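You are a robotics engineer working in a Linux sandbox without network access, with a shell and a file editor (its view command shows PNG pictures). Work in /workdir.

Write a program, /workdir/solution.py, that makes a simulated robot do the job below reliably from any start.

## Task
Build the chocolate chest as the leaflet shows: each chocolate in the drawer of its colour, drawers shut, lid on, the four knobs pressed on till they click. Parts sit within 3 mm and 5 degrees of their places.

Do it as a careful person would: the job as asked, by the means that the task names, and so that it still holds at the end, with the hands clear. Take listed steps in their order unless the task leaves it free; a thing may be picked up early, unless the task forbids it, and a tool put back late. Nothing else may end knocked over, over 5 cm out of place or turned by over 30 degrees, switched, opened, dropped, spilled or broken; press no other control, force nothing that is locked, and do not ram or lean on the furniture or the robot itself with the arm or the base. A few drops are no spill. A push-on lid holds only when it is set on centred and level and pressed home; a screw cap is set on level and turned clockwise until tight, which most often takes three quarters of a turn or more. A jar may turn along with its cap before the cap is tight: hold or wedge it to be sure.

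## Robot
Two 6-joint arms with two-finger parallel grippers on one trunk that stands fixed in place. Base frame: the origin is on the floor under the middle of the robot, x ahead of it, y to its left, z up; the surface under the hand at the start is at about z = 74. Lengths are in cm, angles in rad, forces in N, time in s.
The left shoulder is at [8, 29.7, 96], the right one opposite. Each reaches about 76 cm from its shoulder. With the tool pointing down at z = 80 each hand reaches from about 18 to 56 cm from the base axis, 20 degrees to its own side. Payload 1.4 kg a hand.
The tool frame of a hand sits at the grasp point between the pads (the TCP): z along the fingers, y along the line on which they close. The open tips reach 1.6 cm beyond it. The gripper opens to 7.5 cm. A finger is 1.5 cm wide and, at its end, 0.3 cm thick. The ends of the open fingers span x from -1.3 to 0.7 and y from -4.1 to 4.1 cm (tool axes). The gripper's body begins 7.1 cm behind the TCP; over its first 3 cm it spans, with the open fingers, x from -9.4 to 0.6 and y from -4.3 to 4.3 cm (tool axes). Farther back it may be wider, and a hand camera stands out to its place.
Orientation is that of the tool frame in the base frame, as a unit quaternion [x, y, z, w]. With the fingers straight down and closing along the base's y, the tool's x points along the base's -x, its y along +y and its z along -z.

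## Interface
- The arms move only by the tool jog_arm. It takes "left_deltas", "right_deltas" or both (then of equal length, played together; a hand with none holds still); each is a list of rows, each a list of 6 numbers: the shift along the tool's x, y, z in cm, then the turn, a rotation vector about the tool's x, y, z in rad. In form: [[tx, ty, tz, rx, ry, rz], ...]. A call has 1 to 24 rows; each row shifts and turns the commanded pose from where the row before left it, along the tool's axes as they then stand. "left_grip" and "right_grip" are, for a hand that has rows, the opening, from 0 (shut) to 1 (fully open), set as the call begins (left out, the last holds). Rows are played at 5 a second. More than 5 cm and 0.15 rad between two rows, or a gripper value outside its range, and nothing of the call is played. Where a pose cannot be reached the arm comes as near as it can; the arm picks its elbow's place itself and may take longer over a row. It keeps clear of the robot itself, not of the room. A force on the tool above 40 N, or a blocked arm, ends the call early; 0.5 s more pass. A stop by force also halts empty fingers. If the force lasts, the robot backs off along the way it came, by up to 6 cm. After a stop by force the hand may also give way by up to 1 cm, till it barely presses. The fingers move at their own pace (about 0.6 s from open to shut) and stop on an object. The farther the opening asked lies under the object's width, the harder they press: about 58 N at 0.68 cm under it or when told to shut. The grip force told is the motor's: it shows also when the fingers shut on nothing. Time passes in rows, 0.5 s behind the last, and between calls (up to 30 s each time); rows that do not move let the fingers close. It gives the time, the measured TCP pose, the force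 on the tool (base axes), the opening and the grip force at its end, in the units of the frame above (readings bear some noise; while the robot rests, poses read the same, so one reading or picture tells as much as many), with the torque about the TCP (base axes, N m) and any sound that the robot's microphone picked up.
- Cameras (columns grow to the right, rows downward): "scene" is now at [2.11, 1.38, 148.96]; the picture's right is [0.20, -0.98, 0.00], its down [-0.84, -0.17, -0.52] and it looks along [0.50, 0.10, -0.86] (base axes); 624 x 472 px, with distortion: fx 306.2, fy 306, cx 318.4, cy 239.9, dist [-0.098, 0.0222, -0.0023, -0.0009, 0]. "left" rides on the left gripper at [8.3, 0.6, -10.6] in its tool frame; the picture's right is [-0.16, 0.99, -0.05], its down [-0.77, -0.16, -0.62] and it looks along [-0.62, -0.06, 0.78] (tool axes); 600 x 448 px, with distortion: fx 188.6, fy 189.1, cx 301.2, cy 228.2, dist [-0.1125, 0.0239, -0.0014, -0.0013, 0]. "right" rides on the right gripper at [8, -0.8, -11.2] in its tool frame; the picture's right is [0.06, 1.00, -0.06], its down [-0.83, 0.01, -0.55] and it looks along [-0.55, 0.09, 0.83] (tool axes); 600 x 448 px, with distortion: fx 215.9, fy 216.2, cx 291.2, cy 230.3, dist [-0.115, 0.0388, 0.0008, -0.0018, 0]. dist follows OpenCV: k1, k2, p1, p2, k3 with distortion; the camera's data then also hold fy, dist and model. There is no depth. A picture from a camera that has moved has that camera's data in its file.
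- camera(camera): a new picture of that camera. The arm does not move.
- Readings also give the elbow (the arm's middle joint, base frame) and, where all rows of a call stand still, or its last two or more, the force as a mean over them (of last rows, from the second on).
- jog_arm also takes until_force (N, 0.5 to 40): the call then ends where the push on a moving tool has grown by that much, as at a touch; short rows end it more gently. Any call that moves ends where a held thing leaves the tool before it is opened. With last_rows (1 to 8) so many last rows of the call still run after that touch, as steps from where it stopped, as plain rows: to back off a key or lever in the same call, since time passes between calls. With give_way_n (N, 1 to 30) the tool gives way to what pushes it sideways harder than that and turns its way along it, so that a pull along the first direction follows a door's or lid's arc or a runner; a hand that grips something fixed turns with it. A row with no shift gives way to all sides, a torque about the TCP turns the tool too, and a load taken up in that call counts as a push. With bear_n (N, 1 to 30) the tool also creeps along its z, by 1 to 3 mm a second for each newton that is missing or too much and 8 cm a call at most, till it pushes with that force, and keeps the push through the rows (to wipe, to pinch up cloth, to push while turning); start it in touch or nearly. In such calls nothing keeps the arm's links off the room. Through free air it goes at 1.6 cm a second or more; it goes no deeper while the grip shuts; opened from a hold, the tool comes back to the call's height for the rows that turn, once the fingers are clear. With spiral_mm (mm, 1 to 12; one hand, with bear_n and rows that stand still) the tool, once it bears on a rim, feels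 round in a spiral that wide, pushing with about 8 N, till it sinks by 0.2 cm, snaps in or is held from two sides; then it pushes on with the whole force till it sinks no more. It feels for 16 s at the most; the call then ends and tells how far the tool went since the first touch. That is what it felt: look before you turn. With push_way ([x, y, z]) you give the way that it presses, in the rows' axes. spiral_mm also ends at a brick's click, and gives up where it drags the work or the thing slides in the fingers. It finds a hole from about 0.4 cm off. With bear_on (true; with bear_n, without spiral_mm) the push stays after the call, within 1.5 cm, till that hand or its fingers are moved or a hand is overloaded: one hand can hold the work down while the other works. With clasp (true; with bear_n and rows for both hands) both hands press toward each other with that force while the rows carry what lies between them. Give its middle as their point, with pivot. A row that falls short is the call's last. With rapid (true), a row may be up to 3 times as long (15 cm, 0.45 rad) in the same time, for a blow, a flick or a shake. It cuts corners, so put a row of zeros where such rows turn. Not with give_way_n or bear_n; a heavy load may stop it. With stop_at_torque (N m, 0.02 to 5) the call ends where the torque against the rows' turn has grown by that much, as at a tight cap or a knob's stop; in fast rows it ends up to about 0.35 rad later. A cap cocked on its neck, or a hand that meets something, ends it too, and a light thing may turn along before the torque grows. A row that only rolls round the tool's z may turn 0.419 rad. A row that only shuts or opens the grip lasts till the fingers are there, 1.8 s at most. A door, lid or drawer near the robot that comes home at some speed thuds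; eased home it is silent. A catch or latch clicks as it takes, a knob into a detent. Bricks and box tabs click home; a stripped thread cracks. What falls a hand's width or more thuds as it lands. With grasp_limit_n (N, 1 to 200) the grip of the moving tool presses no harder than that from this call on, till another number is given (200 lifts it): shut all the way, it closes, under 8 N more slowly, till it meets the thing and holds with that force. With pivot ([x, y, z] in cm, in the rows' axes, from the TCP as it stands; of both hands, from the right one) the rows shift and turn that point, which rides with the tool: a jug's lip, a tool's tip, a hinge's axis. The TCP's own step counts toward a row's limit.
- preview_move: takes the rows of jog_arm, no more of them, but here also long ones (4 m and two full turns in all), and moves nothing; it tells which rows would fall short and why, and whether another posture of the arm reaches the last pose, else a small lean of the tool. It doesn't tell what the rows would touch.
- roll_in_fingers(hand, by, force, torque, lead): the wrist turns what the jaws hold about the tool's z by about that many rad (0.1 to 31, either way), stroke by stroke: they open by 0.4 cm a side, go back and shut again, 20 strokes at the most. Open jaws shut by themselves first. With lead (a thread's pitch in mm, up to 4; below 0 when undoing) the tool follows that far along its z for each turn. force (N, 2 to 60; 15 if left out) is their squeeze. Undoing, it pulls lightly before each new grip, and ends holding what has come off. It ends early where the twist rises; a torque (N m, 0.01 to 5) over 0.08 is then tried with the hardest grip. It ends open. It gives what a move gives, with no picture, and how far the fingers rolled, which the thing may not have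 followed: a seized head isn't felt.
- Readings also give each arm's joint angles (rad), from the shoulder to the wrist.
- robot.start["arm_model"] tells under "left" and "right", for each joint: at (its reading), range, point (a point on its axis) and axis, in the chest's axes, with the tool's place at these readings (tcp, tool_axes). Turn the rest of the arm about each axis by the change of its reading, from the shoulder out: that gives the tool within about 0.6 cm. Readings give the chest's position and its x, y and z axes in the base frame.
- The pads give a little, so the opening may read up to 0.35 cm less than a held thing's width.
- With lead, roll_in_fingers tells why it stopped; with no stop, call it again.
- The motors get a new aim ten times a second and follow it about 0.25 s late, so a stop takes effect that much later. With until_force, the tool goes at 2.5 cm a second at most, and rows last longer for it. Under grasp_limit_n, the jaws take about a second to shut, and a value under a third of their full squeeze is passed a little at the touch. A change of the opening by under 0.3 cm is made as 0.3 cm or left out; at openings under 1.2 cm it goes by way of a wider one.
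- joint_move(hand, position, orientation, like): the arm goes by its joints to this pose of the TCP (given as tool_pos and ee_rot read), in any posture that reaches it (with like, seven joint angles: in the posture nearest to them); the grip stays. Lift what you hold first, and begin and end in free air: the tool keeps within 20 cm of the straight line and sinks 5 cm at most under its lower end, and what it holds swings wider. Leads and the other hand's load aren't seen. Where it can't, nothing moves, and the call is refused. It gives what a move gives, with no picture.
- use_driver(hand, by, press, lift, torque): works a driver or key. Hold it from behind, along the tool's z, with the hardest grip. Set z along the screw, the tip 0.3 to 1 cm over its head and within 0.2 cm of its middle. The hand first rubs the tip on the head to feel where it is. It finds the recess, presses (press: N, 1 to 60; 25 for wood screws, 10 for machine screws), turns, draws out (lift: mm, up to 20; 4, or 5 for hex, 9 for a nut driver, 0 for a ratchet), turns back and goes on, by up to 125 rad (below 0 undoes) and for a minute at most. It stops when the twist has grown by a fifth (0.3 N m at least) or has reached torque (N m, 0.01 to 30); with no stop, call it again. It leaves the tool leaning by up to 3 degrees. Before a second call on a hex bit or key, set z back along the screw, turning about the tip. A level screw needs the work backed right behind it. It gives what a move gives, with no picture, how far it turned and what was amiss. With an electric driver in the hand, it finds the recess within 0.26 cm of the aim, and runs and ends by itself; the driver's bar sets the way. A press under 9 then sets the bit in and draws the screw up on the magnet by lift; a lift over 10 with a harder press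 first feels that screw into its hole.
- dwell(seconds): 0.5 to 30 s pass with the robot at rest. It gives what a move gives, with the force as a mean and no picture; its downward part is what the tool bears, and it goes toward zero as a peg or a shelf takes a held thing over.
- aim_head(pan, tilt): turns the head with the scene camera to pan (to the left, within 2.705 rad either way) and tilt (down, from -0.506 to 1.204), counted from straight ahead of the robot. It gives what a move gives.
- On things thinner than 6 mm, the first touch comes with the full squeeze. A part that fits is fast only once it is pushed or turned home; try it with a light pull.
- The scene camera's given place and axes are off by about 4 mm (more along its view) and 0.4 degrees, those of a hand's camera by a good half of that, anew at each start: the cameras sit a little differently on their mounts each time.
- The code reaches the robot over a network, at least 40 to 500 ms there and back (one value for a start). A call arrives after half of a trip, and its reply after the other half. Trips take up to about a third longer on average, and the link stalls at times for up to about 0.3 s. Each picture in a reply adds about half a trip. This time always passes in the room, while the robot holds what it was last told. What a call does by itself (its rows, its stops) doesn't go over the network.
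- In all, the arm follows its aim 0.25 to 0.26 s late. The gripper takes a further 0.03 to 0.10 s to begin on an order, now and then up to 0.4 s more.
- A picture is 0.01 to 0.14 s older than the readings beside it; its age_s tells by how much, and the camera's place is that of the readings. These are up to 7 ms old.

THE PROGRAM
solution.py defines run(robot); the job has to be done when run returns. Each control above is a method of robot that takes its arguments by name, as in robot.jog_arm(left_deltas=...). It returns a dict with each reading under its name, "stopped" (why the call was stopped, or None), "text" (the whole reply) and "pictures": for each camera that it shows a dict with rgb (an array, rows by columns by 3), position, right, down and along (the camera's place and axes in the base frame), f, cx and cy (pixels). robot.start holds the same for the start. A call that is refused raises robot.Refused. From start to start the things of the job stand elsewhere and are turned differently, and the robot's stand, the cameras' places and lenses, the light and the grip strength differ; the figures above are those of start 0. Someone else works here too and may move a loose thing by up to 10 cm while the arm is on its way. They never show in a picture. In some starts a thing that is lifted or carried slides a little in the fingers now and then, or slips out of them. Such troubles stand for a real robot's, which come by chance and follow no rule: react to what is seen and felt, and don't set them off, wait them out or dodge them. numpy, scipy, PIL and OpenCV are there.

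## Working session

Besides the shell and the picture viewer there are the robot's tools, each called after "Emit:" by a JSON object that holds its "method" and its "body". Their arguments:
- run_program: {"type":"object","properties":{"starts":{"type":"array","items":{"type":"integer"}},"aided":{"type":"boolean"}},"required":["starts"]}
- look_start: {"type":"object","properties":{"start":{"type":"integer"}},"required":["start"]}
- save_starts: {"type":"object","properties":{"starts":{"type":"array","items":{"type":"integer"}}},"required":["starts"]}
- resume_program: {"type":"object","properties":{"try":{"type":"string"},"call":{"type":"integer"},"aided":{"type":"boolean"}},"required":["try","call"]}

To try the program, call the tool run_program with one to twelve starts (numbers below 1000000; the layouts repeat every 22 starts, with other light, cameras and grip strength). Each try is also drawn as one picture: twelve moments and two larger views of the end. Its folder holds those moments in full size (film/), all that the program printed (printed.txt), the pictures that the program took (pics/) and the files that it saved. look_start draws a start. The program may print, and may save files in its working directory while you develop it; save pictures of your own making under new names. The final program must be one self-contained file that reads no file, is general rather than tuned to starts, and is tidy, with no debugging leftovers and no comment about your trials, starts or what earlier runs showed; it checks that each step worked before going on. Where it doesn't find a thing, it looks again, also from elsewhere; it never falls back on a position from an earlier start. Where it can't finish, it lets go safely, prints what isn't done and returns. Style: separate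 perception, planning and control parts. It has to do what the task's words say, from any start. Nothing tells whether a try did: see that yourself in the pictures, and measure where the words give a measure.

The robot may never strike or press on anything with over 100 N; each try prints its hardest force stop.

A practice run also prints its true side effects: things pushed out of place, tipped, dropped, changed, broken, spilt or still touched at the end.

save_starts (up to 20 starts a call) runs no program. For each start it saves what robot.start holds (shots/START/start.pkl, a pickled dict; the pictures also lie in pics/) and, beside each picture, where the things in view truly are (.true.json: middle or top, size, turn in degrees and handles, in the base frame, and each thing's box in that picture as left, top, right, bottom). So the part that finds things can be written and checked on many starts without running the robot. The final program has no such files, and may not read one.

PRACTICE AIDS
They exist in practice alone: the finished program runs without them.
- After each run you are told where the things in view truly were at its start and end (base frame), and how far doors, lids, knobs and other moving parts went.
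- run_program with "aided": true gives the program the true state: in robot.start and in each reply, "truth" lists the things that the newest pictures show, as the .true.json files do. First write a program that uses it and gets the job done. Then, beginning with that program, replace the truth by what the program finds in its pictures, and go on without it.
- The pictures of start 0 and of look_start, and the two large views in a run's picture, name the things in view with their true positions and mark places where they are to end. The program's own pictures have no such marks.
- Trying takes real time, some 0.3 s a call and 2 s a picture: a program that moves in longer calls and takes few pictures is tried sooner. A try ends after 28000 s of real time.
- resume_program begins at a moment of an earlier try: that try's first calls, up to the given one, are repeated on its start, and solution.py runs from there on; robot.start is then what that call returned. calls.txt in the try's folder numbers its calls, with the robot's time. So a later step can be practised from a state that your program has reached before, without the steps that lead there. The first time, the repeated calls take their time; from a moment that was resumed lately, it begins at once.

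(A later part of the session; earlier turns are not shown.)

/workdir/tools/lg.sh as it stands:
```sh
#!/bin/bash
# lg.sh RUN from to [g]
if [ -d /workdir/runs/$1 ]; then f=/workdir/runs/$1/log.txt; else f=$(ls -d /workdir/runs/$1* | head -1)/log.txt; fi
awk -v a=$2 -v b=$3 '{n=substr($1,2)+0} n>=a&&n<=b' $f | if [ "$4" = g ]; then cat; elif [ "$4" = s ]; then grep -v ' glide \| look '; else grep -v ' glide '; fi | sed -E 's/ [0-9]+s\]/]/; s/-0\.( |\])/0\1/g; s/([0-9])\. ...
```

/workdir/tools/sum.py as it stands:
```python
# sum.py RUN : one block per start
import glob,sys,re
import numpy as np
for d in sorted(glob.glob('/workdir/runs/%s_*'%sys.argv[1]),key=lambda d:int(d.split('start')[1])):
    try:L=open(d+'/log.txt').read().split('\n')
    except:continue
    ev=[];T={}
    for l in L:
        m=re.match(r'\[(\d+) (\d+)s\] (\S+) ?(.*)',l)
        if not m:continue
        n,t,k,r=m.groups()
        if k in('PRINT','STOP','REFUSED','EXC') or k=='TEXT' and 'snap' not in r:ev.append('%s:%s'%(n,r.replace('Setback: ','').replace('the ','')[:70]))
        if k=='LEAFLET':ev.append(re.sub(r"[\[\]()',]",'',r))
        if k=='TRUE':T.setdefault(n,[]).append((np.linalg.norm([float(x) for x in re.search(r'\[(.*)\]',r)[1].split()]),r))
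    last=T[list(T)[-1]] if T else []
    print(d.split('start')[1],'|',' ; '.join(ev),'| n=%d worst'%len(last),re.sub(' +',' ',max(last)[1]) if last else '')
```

Emit:
{"method": "run_program", "body": {"starts": [1,4,8,9,10,11,12,13], "aided": true}}

```text
start 1: the program ran to its end; ended at 2222 s after 1300 calls; force stops 0; side effects: none; picture: runs/040_start1/film.png
truly, at the start (base frame, cm): chest carcass middle [51.9, 7.7, 78.0], turned -99.0 degrees; gold divider middle [56.3, 41.4, 75.8], turned 0.0 degrees; white shelf insert middle [46.3, 45.7, 75.3], turned -102.0 degrees; gold bow lid middle [41.7, -34.3, 75.0], turned -91.0 degrees; red paper drawer middle [56.3, 30.4, 75.1], turned -107.0 degrees; green paper drawer middle [40.0, 16.8, 75.1], turned 77.0 degrees; green foil chocolate middle [52.2, -10.9, 74.5], turned -101.0 degrees; blue paper drawer middle [63.1, 20.0, 75.1], turned 89.0 degrees; blue foil chocolate middle [65.4, -0.5, 74.5], turned -19.0 degrees; purple paper drawer middle [45.6, 28.5, 75.1], turned -121.0 degrees; purple foil chocolate middle [30.1, -11.8, 74.5], turned 102.0 degrees; gold drawer knob middle [36.7, -6.8, 74.3], turned 35.0 degrees; gold drawer knob middle [50.5, -4.8, 74.3], turned -171.0 degrees; gold drawer knob middle [60.7, -1.8, 74.3], turned 68.0 degrees; gold drawer knob middle [43.6, -6.6, 74.3], turned 152.0 degrees
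truly, at the end (base frame, cm): chest carcass middle [45.4, 1.4, 78.0], turned -125.0 degrees; gold divider middle [45.6, 1.2, 76.0], turned -125.0 degrees; white shelf insert middle [45.5, 1.2, 79.8], turned -125.0 degrees; gold bow lid middle [45.7, 1.3, 83.5], turned -125.0 degrees; red paper drawer middle [47.1, 4.1, 75.9], turned -125.0 degrees; green paper drawer middle [43.3, -1.3, 75.9], turned -125.0 degrees; blue paper drawer middle [47.1, 4.1, 79.9], turned -125.0 degrees; purple paper drawer middle [43.4, -1.2, 79.9], turned -125.0 degrees; gold drawer knob middle [43.6, 6.5, 79.9], turned -125.0 degrees; gold drawer knob middle [39.9, 1.1, 75.9], turned 55.0 degrees; gold drawer knob middle [43.6, 6.5, 75.9], turned 55.0 degrees; gold drawer knob middle [39.9, 1.2, 79.9], turned 54.0 degrees
Setback: the chest is not where it was.
Setback: the knob does not go in.
DONE
cpu 147 calls 1300

start 4: the program ran to its end; ended at 1386 s after 838 calls; force stops 0; side effects: none; picture: runs/040_start4/film.png
truly, at the start (base frame, cm): chest carcass middle [52.6, 11.1, 79.3], turned -16.0 degrees; gold divider middle [64.8, 43.4, 77.1], turned -14.0 degrees; white shelf insert middle [32.1, 10.7, 76.6], turned -120.0 degrees; gold bow lid middle [52.7, 46.5, 76.3], turned 7.0 degrees; red paper drawer middle [52.1, 34.4, 76.3], turned -104.0 degrees; red foil chocolate middle [61.2, -14.9, 75.8], turned -151.0 degrees; purple paper drawer middle [65.9, 19.2, 76.3], turned -78.0 degrees; purple foil chocolate middle [56.0, -6.8, 75.8], turned -24.0 degrees; green paper drawer middle [66.7, 33.2, 76.3], turned -101.0 degrees; green foil chocolate middle [43.8, -13.5, 75.8], turned -85.0 degrees; blue paper drawer middle [51.3, 24.6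, 76.3], turned -83.0 degrees; blue foil chocolate middle [50.5, -0.6, 75.8], turned -17.0 degrees; gold drawer knob middle [45.1, -24.2, 75.6], turned -68.0 degrees; gold drawer knob middle [33.7, -4.4, 75.6], turned -57.0 degrees; gold drawer knob middle [46.0, -3.6, 75.6], turned 4.0 degrees; gold drawer knob middle [42.6, 33.2, 75.6], turned 140.0 degrees
truly, at the end (base frame, cm): chest carcass middle [44.4, 4.3, 79.3], turned -119.0 degrees; gold bow lid middle [44.6, 4.2, 84.9], turned -119.0 degrees; red paper drawer middle [45.8, 7.2, 77.2], turned -119.0 degrees; purple paper drawer middle [42.6, 1.4, 77.2], turned -119.0 degrees; green paper drawer middle [45.8, 7.3, 81.2], turned -119.0 degrees; blue paper drawer middle [42.5, 1.4, 81.2], turned -119.0 degrees; gold drawer knob middle [42.1, 9.3, 77.2], turned -119.0 degrees; gold drawer knob middle [38.8, 3.5, 77.2], turned -119.0 degrees; gold drawer knob middle [32.2, 25.9, 75.6], turned 68.0 degrees; gold drawer knob middle [24.6, -11.5, 75.5], turned -144.0 degrees; large white cake slice middle [25.7, -60.7, 77.8], turned -91.0 degrees
Setback: the knob has slipped out.
Setback: the knob has slipped out.
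Setback: there is no way to grasp the knob.
Setback: there is no way to grasp the knob.
Setback: there is no way to grasp the knob.
Setback: there is no way to grasp the knob.
too many setbacks in one step
cpu 135 calls 838

start 8: the program ran to its end; ended at 321 s after 215 calls; force stops 0; side effects: none; picture: runs/040_start8/film.png
truly, at the start (base frame, cm): chest carcass middle [51.1, -15.2, 78.8], turned -117.0 degrees; gold divider middle [55.1, 36.9, 76.8], turned -2.0 degrees; white shelf insert middle [27.1, 27.9, 76.4], turned -121.0 degrees; gold bow lid middle [40.0, -32.9, 76.1], turned -95.0 degrees; green paper drawer middle [46.3, 18.7, 76.1], turned 97.0 degrees; green foil chocolate middle [33.3, 4.8, 75.7], turned 107.0 degrees; red paper drawer middle [56.0, 25.2, 76.1], turned 71.0 degrees; red foil chocolate middle [60.2, 17.0, 75.7], turned 125.0 degrees; blue paper drawer middle [45.1, 28.3, 76.1], turned -95.0 degrees; blue foil chocolate middle [41.3, -0.2, 75.7], turned 28.0 degrees; purple paper drawer middle [47.6, 9.9, 76.1], turned -96.0 degrees; purple foil chocolate middle [56.2, -1.1, 75.7], turned 138.0 degrees; gold drawer knob middle [48.6, 1.1, 75.5], turned -130.0 degrees; gold drawer knob middle [37.6, -2.8, 75.5], turned -11.0 degrees; gold drawer knob middle [59.6, 10.2, 75.5], turned 17.0 degrees; gold drawer knob middle [51.2, -38.0, 75.5], turned -136.0 degrees
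truly, at the end (base frame, cm): chest carcass middle [39.1, -4.9, 78.8], turned -135.0 degrees; gold divider middle [39.3, -5.1, 77.0], turned -135.0 degrees; white shelf insert middle [27.1, 27.9, 76.4], turned -121.0 degrees; gold bow lid middle [40.0, -32.9, 76.1], turned -95.0 degrees; green paper drawer middle [46.3, 18.7, 76.1], turned 97.0 degrees; green foil chocolate middle [33.3, 17.3, 75.7], turned 106.0 degrees; red paper drawer middle [62.1, 25.5, 76.1], turned 72.0 degrees; red foil chocolate middle [60.2, 17.0, 75.7], turned 125.0 degrees; blue paper drawer middle [45.1, 28.3, 76.1], turned -95.0 degrees; blue foil chocolate middle [27.3, 11.3, 75.7], turned 63.0 degrees; purple paper drawer middle [47.6, 9.9, 76.1], turned -96.0 degrees; purple foil chocolate middle [56.2, -1.1, 75.7], turned 138.0 degrees; gold drawer knob middle [48.6, 1.1, 75.5], turned -130.0 degrees; gold drawer knob middle [29.4, -16.8, 75.5], turned -5.0 degrees; gold drawer knob middle [59.6, 10.2, 75.5], turned 17.0 degrees; gold drawer knob middle [51.2, -38.0, 75.5], turned -136.0 degrees
Setback: the left hand does not get to its place.
Setback: there is no way to grasp the red drawer.
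Setback: there is no way to grasp the red drawer.
Setback: there is no way to grasp the red drawer.
Setback: there is no way to grasp the red drawer.
too many setbacks in one step
cpu 31 calls 215

start 9: the program ran to its end; ended at 486 s after 318 calls; force stops 0; side effects: none; picture: runs/040_start9/film.png
truly, at the start (base frame, cm): chest carcass middle [24.3, 38.6, 77.1], turned -24.0 degrees; gold divider middle [44.4, 60.2, 75.2], turned 12.0 degrees; white shelf insert middle [24.1, 56.2, 74.7], turned -59.0 degrees; gold bow lid middle [46.9, -6.6, 74.5], turned -84.0 degrees; green paper drawer middle [49.2, 51.7, 74.5], turned -105.0 degrees; green foil chocolate middle [49.6, 10.6, 74.0], turned -150.0 degrees; purple paper drawer middle [40.1, 34.9, 74.5], turned 84.0 degrees; purple foil chocolate middle [36.7, 17.4, 74.0], turned 30.0 degrees; red paper drawer middle [36.9, 46.2, 74.5], turned -82.0 degrees; red foil chocolate middle [60.5, 8.9, 74.0], turned 27.0 degrees; blue paper drawer middle [47.4, 40.1, 74.5], turned 106.0 degrees; blue foil chocolate middle [28.9, 7.5, 74.0], turned -121.0 degrees; gold drawer knob middle [55.0, -4.7, 73.9], turned 157.0 degrees; gold drawer knob middle [31.0, 22.9, 73.9], turned 49.0 degrees; gold drawer knob middle [46.6, 27.1, 73.9], turned 67.0 degrees; gold drawer knob middle [44.8, -17.7, 73.9], turned 66.0 degrees
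truly, at the end (base frame, cm): chest carcass middle [41.7, -2.2, 77.1], turned -132.0 degrees; gold divider middle [41.9, -2.4, 75.4], turned -132.0 degrees; white shelf insert middle [24.1, 56.2, 74.7], turned -59.0 degrees; gold bow lid middle [33.5, -18.2, 74.5], turned -180.0 degrees; green paper drawer middle [49.2, 51.7, 74.5], turned -105.0 degrees; green foil chocolate middle [49.6, 10.6, 74.0], turned -150.0 degrees; purple paper drawer middle [29.8, 34.0, 74.5], turned 60.0 degrees; purple foil chocolate middle [36.7, 17.4, 74.0], turned 30.0 degrees; red paper drawer middle [36.9, 46.2, 74.5], turned -82.0 degrees; red foil chocolate middle [60.5, 8.9, 74.0], turned 27.0 degrees; blue paper drawer middle [47.4, 40.1, 74.5], turned 106.0 degrees; blue foil chocolate middle [28.9, 7.5, 74.0], turned -121.0 degrees; gold drawer knob middle [55.0, -4.7, 73.9], turned 157.0 degrees; gold drawer knob middle [31.0, 22.9, 73.9], turned 49.0 degrees; gold drawer knob middle [46.6, 27.1, 73.9], turned 67.0 degrees; gold drawer knob middle [44.8, -17.7, 73.9], turned 66.0 degrees
Setback: the chest is not where it was.
Setback: the chest is not where it was.
Setback: the chest is not where it was.
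Setback: the chest is not where it was.
Setback: the chest is not where it was.
too many setbacks in one step
cpu 29 calls 318

start 10: the program ran to its end; ended at 340 s after 181 calls; force stops 0; side effects: none; picture: runs/040_start10/film.png
truly, at the start (base frame, cm): chest carcass middle [57.0, 9.8, 78.2], turned 129.0 degrees; gold divider middle [52.1, 54.7, 75.9], turned 5.0 degrees; white shelf insert middle [42.2, 55.9, 75.5], turned 37.0 degrees; gold bow lid middle [51.9, -12.9, 75.2], turned -80.0 degrees; blue paper drawer middle [57.8, 35.1, 75.2], turned 62.0 degrees; blue foil chocolate middle [31.6, -3.9, 74.7], turned -35.0 degrees; green paper drawer middle [37.8, 41.3, 75.2], turned 115.0 degrees; green foil chocolate middle [70.2, -1.1, 74.7], turned -95.0 degrees; purple paper drawer middle [62.8, 26.6, 75.2], turned -92.0 degrees; purple foil chocolate middle [45.4, 6.5, 74.7], turned 160.0 degrees; red paper drawer middle [49.5, 25.0, 75.2], turned -90.0 degrees; red foil chocolate middle [60.0, -8.8, 74.7], turned 101.0 degrees; gold drawer knob middle [32.1, -7.8, 74.5], turned 1.0 degrees; gold drawer knob middle [34.8, 28.6, 74.5], turned -85.0 degrees; gold drawer knob middle [33.2, 23.1, 74.5], turned 38.0 degrees; gold drawer knob middle [60.3, -25.1, 74.5], turned -59.0 degrees
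truly, at the end (base frame, cm): chest carcass middle [43.7, 3.0, 78.2], turned -126.0 degrees; gold divider middle [43.5, 6.3, 74.5], turned 36.0 degrees; white shelf insert middle [42.2, 55.9, 75.5], turned 37.0 degrees; gold bow lid middle [51.9, -12.9, 75.2], turned -80.0 degrees; blue paper drawer middle [57.8, 35.1, 75.2], turned 62.0 degrees; blue foil chocolate middle [31.6, -3.9, 74.7], turned -35.0 degrees; green paper drawer middle [37.8, 41.3, 75.2], turned 115.0 degrees; green foil chocolate middle [70.2, -1.1, 74.7], turned -95.0 degrees; purple paper drawer middle [62.8, 26.6, 75.2], turned -92.0 degrees; purple foil chocolate middle [28.3, 16.3, 74.7], turned -170.0 degrees; red paper drawer middle [49.5, 25.0, 75.2], turned -90.0 degrees; red foil chocolate middle [60.0, -8.8, 74.7], turned 101.0 degrees; gold drawer knob middle [32.1, -7.8, 74.5], turned 1.0 degrees; gold drawer knob middle [34.8, 28.6, 74.5], turned -85.0 degrees; gold drawer knob middle [33.2, 23.1, 74.5], turned 38.0 degrees; gold drawer knob middle [60.3, -25.1, 74.5], turned -59.0 degrees
Setback: the carcass has slipped out.
Setback: the divider has slipped out.
Setback: there is no way to grasp the divider.
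Setback: there is no way to grasp the divider.
Setback: there is no way to grasp the divider.
too many setbacks in one step
cpu 50 calls 181

start 11: the program ran to its end; ended at 1877 s after 1448 calls; force stops 0; side effects: none; picture: runs/040_start11/film.png
truly, at the start (base frame, cm): chest carcass middle [39.1, 16.7, 79.4], turned -106.0 degrees; gold divider middle [62.3, 39.9, 77.2], turned -5.0 degrees; white shelf insert middle [44.6, 44.3, 76.7], turned -111.0 degrees; gold bow lid middle [54.8, -27.4, 76.4], turned -129.0 degrees; blue paper drawer middle [57.3, 31.9, 76.4], turned 102.0 degrees; blue foil chocolate middle [36.0, -5.8, 75.9], turned 46.0 degrees; green paper drawer middle [54.6, 19.3, 76.4], turned 92.0 degrees; green foil chocolate middle [44.4, -5.9, 75.9], turned 88.0 degrees; purple paper drawer middle [64.9, 17.9, 76.4], turned -110.0 degrees; purple foil chocolate middle [61.5, -1.2, 75.9], turned 45.0 degrees; red paper drawer middle [42.2, 29.6, 76.4], turned -92.0 degrees; red foil chocolate middle [51.2, 12.1, 75.9], turned 105.0 degrees; gold drawer knob middle [56.0, -6.9, 75.7], turned -114.0 degrees; gold drawer knob middle [48.5, 7.8, 75.7], turned -151.0 degrees; gold drawer knob middle [49.1, -6.9, 75.7], turned -47.0 degrees; gold drawer knob middle [65.9, -11.7, 75.7], turned -130.0 degrees
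truly, at the end (base frame, cm): chest carcass middle [43.2, -2.2, 79.4], turned -132.0 degrees; gold divider middle [43.4, -2.3, 77.4], turned -132.0 degrees; white shelf insert middle [44.6, 44.3, 76.7], turned -111.0 degrees; gold bow lid middle [54.8, -27.4, 76.4], turned -129.0 degrees; blue paper drawer middle [45.4, 0.4, 77.3], turned 48.0 degrees; blue foil chocolate middle [31.5, 19.0, 75.9], turned 87.0 degrees; green paper drawer middle [40.9, -4.5, 77.3], turned -133.0 degrees; green foil chocolate middle [41.0, -4.7, 77.1], turned 78.0 degrees; purple paper drawer middle [64.9, 17.9, 76.4], turned -110.0 degrees; purple foil chocolate middle [61.5, -1.2, 75.9], turned 45.0 degrees; red paper drawer middle [42.2, 29.6, 76.4], turned -92.0 degrees; red foil chocolate middle [51.2, 12.1, 75.9], turned 105.0 degrees; gold drawer knob middle [56.0, -6.9, 75.7], turned -114.0 degrees; gold drawer knob middle [48.5, 7.8, 75.7], turned -151.0 degrees; gold drawer knob middle [65.9, -11.7, 75.7], turned -130.0 degrees
Setback: the blue drawer has slipped out.
Setback: the blue chocolate does not go in.
Setback: the blue chocolate does not go in.
Setback: the blue chocolate does not go in.
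Setback: the blue chocolate does not go in.
Setback: the blue chocolate does not go in.
too many setbacks in one step
cpu 130 calls 1448

start 12: the program ran to its end; ended at 522 s after 358 calls; force stops 0; side effects: none; picture: runs/040_start12/film.png
truly, at the start (base frame, cm): chest carcass middle [45.9, 18.0, 77.9], turned -79.0 degrees; gold divider middle [47.8, 52.2, 75.9], turned 13.0 degrees; white shelf insert middle [19.8, 42.4, 75.5], turned 16.0 degrees; gold bow lid middle [54.0, -20.9, 75.2], turned 70.0 degrees; green paper drawer middle [38.1, 41.6, 75.3], turned -111.0 degrees; green foil chocolate middle [56.3, -4.5, 74.8], turned 55.0 degrees; purple paper drawer middle [63.5, 24.9, 75.3], turned -90.0 degrees; purple foil chocolate middle [60.4, 4.6, 74.8], turned 91.0 degrees; red paper drawer middle [55.4, 42.4, 75.3], turned -89.0 degrees; red foil chocolate middle [61.7, 8.5, 74.8], turned -103.0 degrees; blue paper drawer middle [45.1, 34.3, 75.3], turned -79.0 degrees; blue foil chocolate middle [58.8, 35.4, 74.8], turned 129.0 degrees; gold drawer knob middle [47.4, 0.1, 74.6], turned -150.0 degrees; gold drawer knob middle [60.4, 16.7, 74.6], turned 100.0 degrees; gold drawer knob middle [37.7, 17.8, 74.6], turned -138.0 degrees; gold drawer knob middle [51.7, 5.8, 74.6], turned -77.0 degrees
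truly, at the end (base frame, cm): chest carcass middle [41.9, -3.1, 77.9], turned -125.0 degrees; gold divider middle [42.1, -3.2, 76.1], turned -125.0 degrees; white shelf insert middle [19.8, 42.4, 75.5], turned 16.0 degrees; gold bow lid middle [54.0, -20.9, 75.2], turned 70.0 degrees; green paper drawer middle [43.4, -0.7, 76.0], turned -125.0 degrees; green foil chocolate middle [56.3, -4.5, 74.8], turned 55.0 degrees; purple paper drawer middle [40.1, -5.4, 76.0], turned -125.0 degrees; purple foil chocolate middle [40.4, -5.7, 75.8], turned 168.0 degrees; red paper drawer middle [55.4, 42.4, 75.3], turned -89.0 degrees; red foil chocolate middle [61.7, 8.5, 74.8], turned -103.0 degrees; blue paper drawer middle [45.1, 34.3, 75.3], turned -79.0 degrees; blue foil chocolate middle [58.8, 35.4, 74.8], turned 129.0 degrees; gold drawer knob middle [29.9, 13.7, 74.6], turned -119.0 degrees; gold drawer knob middle [60.4, 16.7, 74.6], turned 100.0 degrees; gold drawer knob middle [37.7, 17.8, 74.6], turned -138.0 degrees; gold drawer knob middle [51.7, 5.8, 74.6], turned -77.0 degrees
Setback: there is no way to grasp the green chocolate.
Setback: there is no way to grasp the green chocolate.
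Setback: there is no way to grasp the green chocolate.
Setback: there is no way to grasp the green chocolate.
Setback: there is no way to grasp the green chocolate.
too many setbacks in one step
cpu 56 calls 358

start 13: the program ran to its end; ended at 607 s after 431 calls; force stops 1, the hardest at 40 N; side effects: chest shelf is still touched; picture: runs/040_start13/film.png
truly, at the start (base frame, cm): chest carcass middle [47.7, 22.9, 78.9], turned 129.0 degrees; gold divider middle [45.4, 59.7, 76.9], turned 8.0 degrees; white shelf insert middle [24.1, 56.6, 76.5], turned -38.0 degrees; gold bow lid middle [48.7, -15.7, 76.2], turned 174.0 degrees; blue paper drawer middle [40.9, 38.8, 76.2], turned 54.0 degrees; blue foil chocolate middle [35.8, 18.6, 75.8], turned -132.0 degrees; green paper drawer middle [46.7, 52.0, 76.2], turned -80.0 degrees; green foil chocolate middle [46.5, 12.2, 75.8], turned -47.0 degrees; purple paper drawer middle [28.3, 32.3, 76.2], turned 137.0 degrees; purple foil chocolate middle [59.6, -3.7, 75.8], turned -134.0 degrees; red paper drawer middle [52.7, 39.0, 76.2], turned -68.0 degrees; red foil chocolate middle [59.9, 15.0, 75.8], turned -102.0 degrees; gold drawer knob middle [50.9, 5.9, 75.6], turned 119.0 degrees; gold drawer knob middle [51.4, 9.5, 75.6], turned -38.0 degrees; gold drawer knob middle [48.1, -0.1, 75.6], turned 142.0 degrees; gold drawer knob middle [56.9, 34.0, 75.6], turned -147.0 degrees
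truly, at the end (base frame, cm): chest carcass middle [42.7, 27.5, 78.9], turned -153.0 degrees; gold divider middle [42.7, 27.4, 77.1], turned -154.0 degrees; white shelf insert middle [15.4, 43.0, 111.9], turned -54.0 degrees; gold bow lid middle [48.7, -15.7, 76.2], turned 174.0 degrees; blue paper drawer middle [45.1, 29.0, 77.0], turned -153.0 degrees; blue foil chocolate middle [45.1, 28.8, 76.8], turned 116.0 degrees; green paper drawer middle [39.9, 26.5, 77.0], turned -154.0 degrees; green foil chocolate middle [39.9, 26.2, 76.8], turned -8.0 degrees; purple paper drawer middle [28.3, 32.3, 76.2], turned 137.0 degrees; purple foil chocolate middle [59.6, -3.7, 75.8], turned -134.0 degrees; red paper drawer middle [52.7, 39.0, 76.2], turned -68.0 degrees; red foil chocolate middle [59.9, 15.0, 75.8], turned -102.0 degrees; gold drawer knob middle [50.9, 5.9, 75.6], turned 119.0 degrees; gold drawer knob middle [51.4, 9.5, 75.6], turned -38.0 degrees; gold drawer knob middle [29.4, 13.3, 75.6], turned 169.0 degrees; gold drawer knob middle [56.9, 34.0, 75.6], turned -147.0 degrees
Setback: the chest is not where it was.
Setback: the shelf does not get to its place.
Setback: the shelf does not get to its place.
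Setback: the shelf does not get to its place.
Setback: the shelf does not get to its place.
too many setbacks in one step
cpu 42 calls 431
```

```bash
cd /workdir; python tools/sum.py 040 | cut -c1-420; tools/lg.sh 040_start8 170 215 s | cut -c1-160| tail -14; echo;  tools/lg.sh 040_start9 170 240 | cut -c1-190 | tail -30
```

```text
1 | rgbp 0.51 grbp 0.32 ; 148:chest is not where it was. ; 978:knob does not go in. ; 1297:DONE | n=12 worst knob [ 1.5 0.5 -0.8] 90
4 | rpgb 0.66 prgb 0.36 ; 670:stopped in row 15 (left hand): held thing left tool; commanded pose is ; 671:knob has slipped out. ; 810:stopped in row 5 (left hand): held thing left tool; commanded pose is  ; 811:knob has slipped out. ; 833:there is no way to grasp knob. ; 836:there is no way to grasp knob. ; 837:there is no way to grasp knob. ; 838:there is no way to grasp knob. ; 838:too many setbacks in one step | 
8 | grbp 0.76 rgbp 0.37 ; 195:left hand does not get to its place. ; 209:there is no way to grasp red drawer. ; 213:there is no way to grasp red drawer. ; 214:there is no way to grasp red drawer. ; 215:there is no way to grasp red drawer. ; 215:too many setbacks in one step | n=1 worst divider [0. 1.2 0.7] 0
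9 | gprb 0.48 pgrb 0.28 ; 182:chest is not where it was. ; 215:chest is not where it was. ; 245:chest is not where it was. ; 275:chest is not where it was. ; 305:chest is not where it was. ; 305:too many setbacks in one step | n=1 worst divider [0.1 1.2 1.1] 1
10 | bgpr 0.56 bgrp 0.29 ; 101:stopped in row 7 (left hand): held thing left tool; commanded pose is  ; 102:carcass has slipped out. ; 157:stopped in row 7 (left hand): held thing left tool; commanded pose is  ; 158:divider has slipped out. ; 176:there is no way to grasp divider. ; 180:there is no way to grasp divider. ; 181:there is no way to grasp divider. ; 181:too many setbacks in one step | n=0 worst 
11 | bgpr 0.37 bgrp 0.23 ; 266:stopped in row 11 (left hand): held thing left tool; commanded pose is ; 267:blue drawer has slipped out. ; 588:blue chocolate does not go in. ; 801:blue chocolate does not go in. ; 1006:blue chocolate does not go in. ; 1213:blue chocolate does not go in. ; 1432:blue chocolate does not go in. ; 1432:too many setbacks in one step | n=1 worst green chocolate [ 2.4 -1.6 0.9] 0
12 | gprb 0.84 gpbr 0.4 ; 352:there is no way to grasp green chocolate. ; 355:there is no way to grasp green chocolate. ; 356:there is no way to grasp green chocolate. ; 357:there is no way to grasp green chocolate. ; 358:there is no way to grasp green chocolate. ; 358:too many setbacks in one step | n=1 worst purple chocolate [ 1.2 1.3 -0.4] 0
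13 | bgpr 0.59 bgrp 0.33 ; 379:chest is not where it was. ; 383:stopped in row 6 (left hand): force on tool passed its limit at 40 N ( ; 393:shelf does not get to its place. ; 402:shelf does not get to its place. ; 411:shelf does not get to its place. ; 420:shelf does not get to its place. ; 420:too many setbacks in one step | n=1 worst blue chocolate [-0. -1.8 0.3] 0
[193] gap 4.9 of 4.95 9.3
[195] PRINT Setback: the left hand does not get to its place.
[195] SETDOWN red drawer [57 26] 71 [0 0 1]
[205] SURVEY missing [] wall [-0.03 -1 0 57.54] off []
[205] PICK red drawer left sides [0 -2.8 1.7] 15 0 at [56.7 26.3 0] 71 up [0 0 1]
[209] FIND red drawer 5 beat 0.06 True 1.7 [62.3 27.3 3.1] -107 up [0 0 -1] 1s [([62.1, 25.5, 76.1], 72.0, 90)]
[209] PRINT Setback: there is no way to grasp the red drawer.
[213] SURVEY missing [] wall [-0.03 -1 0 57.54] off []
[213] PRINT Setback: there is no way to grasp the red drawer.
[214] SURVEY missing [] wall [-0.03 -1 0 57.54] off []
[214] PRINT Setback: there is no way to grasp the red drawer.
[215] SURVEY missing [] wall [-0.03 -1 0 57.54] off []
[215] PRINT Setback: there is no way to grasp the red drawer.
[215] PRINT too many setbacks in one step

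[170] gap 0.17 of 0.29 52.9
[172] look l [-0.2 -0.2 -0.1 0 0.1 0] 5 | purple drawer 1 0.98 0.98 0.96 [0.7 0.1 0.2 0 -0.2 0]
[178] look l [-0.3 -0.3 0.3 0 0.2 0] 4 | purple drawer 1 0.98 0.96 0.97 [0.1 0 -0.1 0 0.2 0] | carcass 1 0.48 0.72 0.98 [0 0 0 0 0 0]
[181] look l [0.3 0 0 0 0 0.1] 3 | purple drawer 1 0.98 0.98 0.96 [0 0 0 0 0 0] | carcass 0 0.43 0.66 0.98 [0 0 0 0 0 0]
[182] PRINT Setback: the chest is not where it was.
[182] SETDOWN purple drawer [30 34] 60 [0 0 1]
[188] look l [-0.3 -0.1 0.1 0 -0.1 -0.1] 5 | purple drawer 1 0.92 0.97 0.97 [0 0 0 0 0 0]
[195] look l [-0.1 0.1 0.1 -0.1 -0.1 0] 7 | purple drawer 1 0.94 0.95 1.00 [-0.4 -0.3 0 0 0 0]
[198] SURVEY missing [] wall [0.2 -0.98 0 66.88] off []
[198] PICK purple drawer left wall [0 -3.22 3] 30 0 at [29.8 34.1 0] 60 up [0 0 1]
[201] look l [-0.1 -0.1 -0.2 0 -0.1 0] 7 | purple drawer 1 0.88 0.94 1.00 [0.1 0 0 0 0 0]
[203] look l [-0.1 0.1 -0.1 0 0 0] 7 | purple drawer 1 0.92 0.94 1.00 [0 0 0 0 0 0]
[206] gap 0.17 of 0.29 53.1
[208] look l [-0.4 0 0 -0.1 0 -0.1] 6 | purple drawer 1 0.93 0.96 0.97 [0.8 0.2 1 0 0 0]
[214] look l [-0.1 0.1 0 0 0.1 -0.1] 3 | purple drawer 1 0.98 0.96 0.97 [0 0 0 0 0.1 0] | carcass 0 0.50 0.68 0.98 [0 0 0 0 0 0]
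[215] PRINT Setback: the chest is not where it was.
[215] SETDOWN purple drawer [30 34] 60 [0 0 1]
[221] look l [-0.2 0 0.1 0 -0.1 0] 5 | purple drawer 1 0.91 0.97 0.97 [0 0 0 0 0 0]
[226] look l [-0.1 0.2 0 0 -0.1 0] 7 | purple drawer 1 0.92 0.96 1.00 [-0.7 -0.4 0 0 0 0]
[229] SURVEY missing [] wall [0.2 -0.98 0 66.88] off []
[229] PICK purple drawer left wall [0 -3.22 3] 30 0 at [29.6 34.1 0] 60 up [0 0 1]
[232] look l [0 -0.1 -0.1 -0.1 0 0] 7 | purple drawer 1 0.87 0.94 1.00 [0.1 0 0 0 0 0]
[234] look l [-0.3 -0.1 0 0 0 0] 7 | purple drawer 1 0.94 0.96 1.00 [0 0 0 0 0 0]
[236] gap 0.2 of 0.29 53.2
[238] look l [-0.3 0 0 0 0 0] 6 | purple drawer 1 0.87 0.96 0.97 [0.5 0.1 0.2 0 0 0]
```

```bash
cd /workdir; python tools/ov.py 040_start9 2 250 3 214; cp /tmp/ov.png /tmp/a.png; python tools/ov.py 040_start8 2 250 3 209; cp /tmp/ov.png /tmp/b.png; tools/lg.sh 040_start1 140 148 | cut -c1-190 | tail -4; python tools/ov.py 040_start1 1.25 400 3 147; cp /tmp/ov.png /tmp/c.png;  tools/lg.sh 040_start13 350 394 | cut -c1-190 | tail -22; tools/lg.sh 040_start8 184 195 g; cat > tools/cat.py <<'E'
import cv2,sys,numpy as np
ims=[cv2.imread('/tmp/%s.png'%n) for n in sys.argv[2:]];cols=int(sys.argv[1])
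H=max(i.shape[0] for i in ims);W=max(i.shape[1] for i in ims);M=np.zeros((-(-len(ims)//cols)*H,cols*W,3),'u1')
for k,i in enumerate(ims): M[k//cols*H:k//cols*H+i.shape[0],k%cols*W:k%cols*W+i.shape[1]]=i
cv2.imwrite('/tmp/ov.png',M)
E
python tools/cat.py 3 a b c
```

```text
[144] RELAX left [15 43 -3 -31 68 -8]
[147] look l [-0.1 0.2 0.2 0 0 0] 3 | divider unseen | carcass 0 0.11 0.58 0.89 [0 0 0 0 0 0]
[148] PRINT Setback: the chest is not where it was.
[364] look l [-0.1 0.1 -0.1 0 0 -0.1] 4 | shelf 1 0.84 0.92 0.99 [0 0 0 0 0 0] | carcass 1 0.84 0.80 0.70 [0 -0.1 0 0 0 0.1]
[364] STEER shelf [-0.35 5.55] True [0 -0.4 0.4] [0.2 -0.2 -0.5] F [0 0 0]
[366] look l [-0.2 -0.1 -0.1 0 0 0] 3 | shelf 1 0.85 0.96 0.99 [0 0 0 0 0 0] | carcass 1 0.82 0.81 0.65 [-0.1 0 0 0 0 0]
[366] STEER shelf [-0.35 4.4] True [0.3 -0.7 -0.5] [0.4 -0.4 -0.8] F [-1 2 0]
[368] look l [0 -0.2 0 0 -0.1 0.1] 4 | shelf 1 0.85 0.95 0.99 [0 0 0 0 0 0] | carcass 1 0.80 0.80 0.67 [-0.1 0.1 0 0 0 -0.1]
[370] look l [0 0 0 0 0 0] 4 | shelf 1 0.88 0.95 0.99 [0 0 0 0 0 0] | carcass 1 0.82 0.82 0.68 [0 0 0 0 0 0]
[370] STEER shelf [0.15 4.35] True [-0.2 -1.3 -2.1] [-0.2 -1.2 -2.2] F [1 -1 0]
[372] look l [0 0.1 -0.2 0 -0.1 0.1] 5 | shelf 1 0.90 0.93 0.99 [0 0 0 0 0 0] | carcass 1 0.82 0.80 0.68 [0 0.1 0 0 0 0]
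[372] STEER shelf [0.15 3.2] True [-0.2 -1 0.1] [-0.2 -1 1.3] F [0 0 0]
[374] look l [0.5 0.9 -0.2 -0.1 0.2 0] 5 | shelf 1 0.88 0.91 0.99 [0 0 0 0 0 0] | carcass 1 0.82 0.79 0.68 [0.3 0.8 0 0 0 0.2]
[376] look l [0.3 0.3 -0.3 0 0 0.1] 5 | shelf 1 0.86 0.93 0.99 [0 0 0 0 0 0] | carcass 1 0.79 0.80 0.68 [0.1 0.4 0 0 0 0]
[376] STEER shelf [0 -0.2] False [-0.1 2 31] [-0.2 1.9 30.4] F [-4 5 12]
[378] look l [0 -0.3 -0.1 0.1 0 0] 2 | shelf 1 0.85 0.90 0.99 [0 0 0 0 0 0] | carcass 0 0.19 0.68 0.72 [0 0 0 0 0 0]
[379] PRINT Setback: the chest is not where it was.
[379] SETDOWN shelf [42 24] 0 [0 0 1]
[383] STOP stopped in row 6 (left hand): the force on the tool passed its limit at 40 N (the readings are from after the stop); the commanded pose is now the mea
[385] RELAX left [-6 76 36 -74 20 -12]
[388] RELAX left [-7 89 42 -93 22 -13]
[391] RELAX left [-7 95 44 -99 23 -13]
[393] PRINT Setback: the shelf does not get to its place.
[393] SETDOWN shelf [43 24] 1 [0 0 1]
[394] RELAX left [-11 66 12 -62 24 9]
[186] look l [0.7 0.3 -0.2 0 0 0.2] 5 | red drawer 1 0.72 0.93 0.95 [4.4 6.4 0 0 0 -1.5]
[190] look l [1.2 -0.2 -0.6 0.1 0.2 0] 5 | red drawer 1 0.74 0.89 0.76 [0 0 0 0 0 0]
[191] glide l True left [1.3 -0.9 0.9 -0.1 0.7 0] aim-q [-3 10 -5 -15 1 1] way [-1 1 -1 -1 0 0] dq [5 -5 9 -13 -6 0] q2 0.32
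[192] glide l nudge left [-0.1 0.8 0.1 -0.5 0.5 0] aim-q [-3 12 -5 -1 8 3] way [0 1 0 0 1 0] dq [3 -2 8 -12 -13 0] q2 0.32
[193] gap 4.9 of 4.95 9.3
[194] glide l True left [-1.4 0.1 -0.2 -0.1 -0.7 0.4] aim-q [-1 -15 -4 6 3 -3] way [0 -1 0 1 0 -1] dq [0 4 -9 17 0 5] q2 0.32
[195] look l [0.7 0.7 0 0 0.1 0.1] 6 | red drawer 1 0.81 0.93 0.99 [0.1 0.2 -0.2 0.1 -0.7 -180]
[195] PRINT Setback: the left hand does not get to its place.
[195] SETDOWN red drawer [57 26] 71 [0 0 1]
```

View /tmp/ov.png

```text
read_image /tmp/ov.png failed: ret.returncode=1, ret.stderr=b'convert: the picture is 4500x500 pixels; each side may be at most 4096\n'
```

```bash
cd /workdir; python tools/ov.py 040_start9 2 250 1 214; cp /tmp/ov.png /tmp/a.png; python tools/ov.py 040_start8 2 250 1 209; cp /tmp/ov.png /tmp/b.png; python tools/ov.py 040_start1 1 500 1 147; cp /tmp/ov.png /tmp/c.png;  python tools/ov.py 040_start13 1.25 400 1 376; cp /tmp/ov.png /tmp/d.png; python tools/ov.py 040_start13 1.25 400 1 378; cp /tmp/ov.png /tmp/e.png; python tools/ov.py 040_start8 2 250 1 186; cp /tmp/ov.png /tmp/f.png; python tools/cat.py 3 a b c d e f; tools/lg.sh 040_start1 105 147 g | cut -c1-170 | tail -32
```

```text
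[107] look l [1.4 -0.4 -0.4 0.1 0.2 0.1] 4 | carcass 1 0.77 0.93 0.99 [0 0.1 -0.1 0.1 0 0]
[108] glide l True left [5.4 1 -1.2 0.3 1.2 -0.3] aim-q [1 12 6 -30 -18 1] way [0 1 1 -1 -1 0] dq [-5 -1 -2 -22 8 2] q2 0.48
[109] glide l nudge left [4.8 -0.1 -0.5 0.1 0.6 0] aim-q [-3 0 -6 0 4 3] way [-1 0 0 1 1 0] dq [1 0 -8 -5 2 3] q2 0.49
[110] glide l nudge left [4.2 0.5 0.1 0 0.1 0.1] aim-q [-2 -2 -6 -2 -4 13] way [0 0 0 1 0 1] dq [-2 0 -14 10 2 3] q2 0.50
[111] glide l nudge left [5.7 0 -0.4 0.1 0.7 0.1] aim-q [-3 -1 -16 -3 -5 13] way [-1 0 -1 1 0 1] dq [1 0 -11 0 2 3] q2 0.49
[112] glide l True left [1.8 0 -2.8 0 0.3 -0.3] aim-q [-1 20 -6 -36 -5 15] way [0 1 0 -1 0 1] dq [-1 9 -7 -8 2 -4] q2 0.50
[114] glide l True left [-8.7 -0.3 -0.5 -0.3 -0.7 0.2] aim-q [1 -11 4 10 7 7] way [0 -1 0 1 1 0] dq [4 2 22 -9 -9 -3] q2 0.49
[115] look l [0.7 -0.2 0.5 -0.2 0.2 0.1] 5 | carcass 1 0.69 0.96 0.81 [-0.6 0.1 0 0 0 0.1]
[115] PICK divider left faces [0 0 2.7] 30 0 at [55.7 41.9 0.7] 0 up [0 0 1]
[120] look l [0.6 -1.1 0 0.2 0 0.2] 1 | stand 1 0.93 0.96 1.00 [13 12.6 0 0 0 0.7]
[120] PICK divider left faces [0 -1.2 2.7] 30 0 at [57 43.2 0.7] 0 up [0 0 1]
[122] look l [0.7 -0.2 0.7 0 0.1 0.1] 1 | stand 1 0.87 0.96 1.00 [0.9 -0.8 0 0 0 0.1]
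[124] look l [0.6 -0.4 0.6 0.1 0.1 0.1] 1 | stand 1 0.91 0.93 1.00 [0.3 -0.7 0 0 0 0]
[125] glide l True left [-0.9 -4.2 -0.4 0.8 0.9 -0.7] aim-q [4 16 6 -5 -3 -4] way [1 1 1 -1 0 -1] dq [-8 -1 3 13 17 3] q2 -0.49
[126] glide l nudge left [-0.1 -2.9 -0.4 0.6 1 -0.5] aim-q [2 0 -4 16 -3 3] way [0 0 0 1 0 0] dq [-7 1 2 11 19 2] q2 -0.49
[127] glide l nudge left [-1.1 -2.6 -3.4 0.4 1.1 -0.2] aim-q [2 -2 8 2 -3 9] way [0 0 0 1 0 1] dq [-5 1 13 -7 20 3] q2 -0.50
[128] glide l nudge left [0.7 -0.7 -0.7 0 1 -0.5] aim-q [2 21 -9 12 7 -4] way [0 1 0 1 1 0] dq [-3 -3 7 -5 17 -4] q2 -0.49
[129] gap 0.32 of 0.29 6.3
[130] glide l True left [0 -0.3 -0.3 0.2 0 -0.1] aim-q [0 -16 -16 13 -2 3] way [0 -1 -1 1 0 0] dq [0 5 -4 6 0 0] q2 -0.52
[131] look l [-0.2 0.3 0.5 0 0.1 -0.1] 1 | divider unseen
[136] look l [0.2 0.1 0.4 -0.1 0 0.1] 4 | divider unseen | carcass 0 0.21 0.61 0.84 [0 0 0 0 0 0]
[139] look r [0.3 -0.6 -0.8 0.1 0 0] 4 | divider 1 0.92 0.95 0.84 [0 1.7 0.7 0 0 0] | carcass 1 0.83 0.89 0.42 [0 -0.1 0 0 0 0]
[142] glide l True left [-2.4 -13.5 -6.1 3.2 -0.4 0] aim-q [14 30 -11 -9 40 -11] way [1 1 -1 1 -1 -1] dq [8 16 0 -17 53 -8] q2 0.22
[143] glide l True left [-2.8 -11.6 -5.4 2.9 -0.5 0] aim-q [17 37 -3 -25 58 -14] way [1 1 0 -1 1 -1] dq [5 14 1 -13 49 -5] q2 0.22
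[144] glide l True left [-2.5 -12.4 -5.2 2.1 -0.3 0.1] aim-q [15 43 -3 -31 68 -8] way [0 1 0 -1 1 0] dq [13 14 1 -14 32 -11] q2 0.22
[144] RELAX left [15 43 -3 -31 68 -8]
[147] look l [-0.1 0.2 0.2 0 0 0] 3 | divider unseen | carcass 0 0.11 0.58 0.89 [0 0 0 0 0 0]
```

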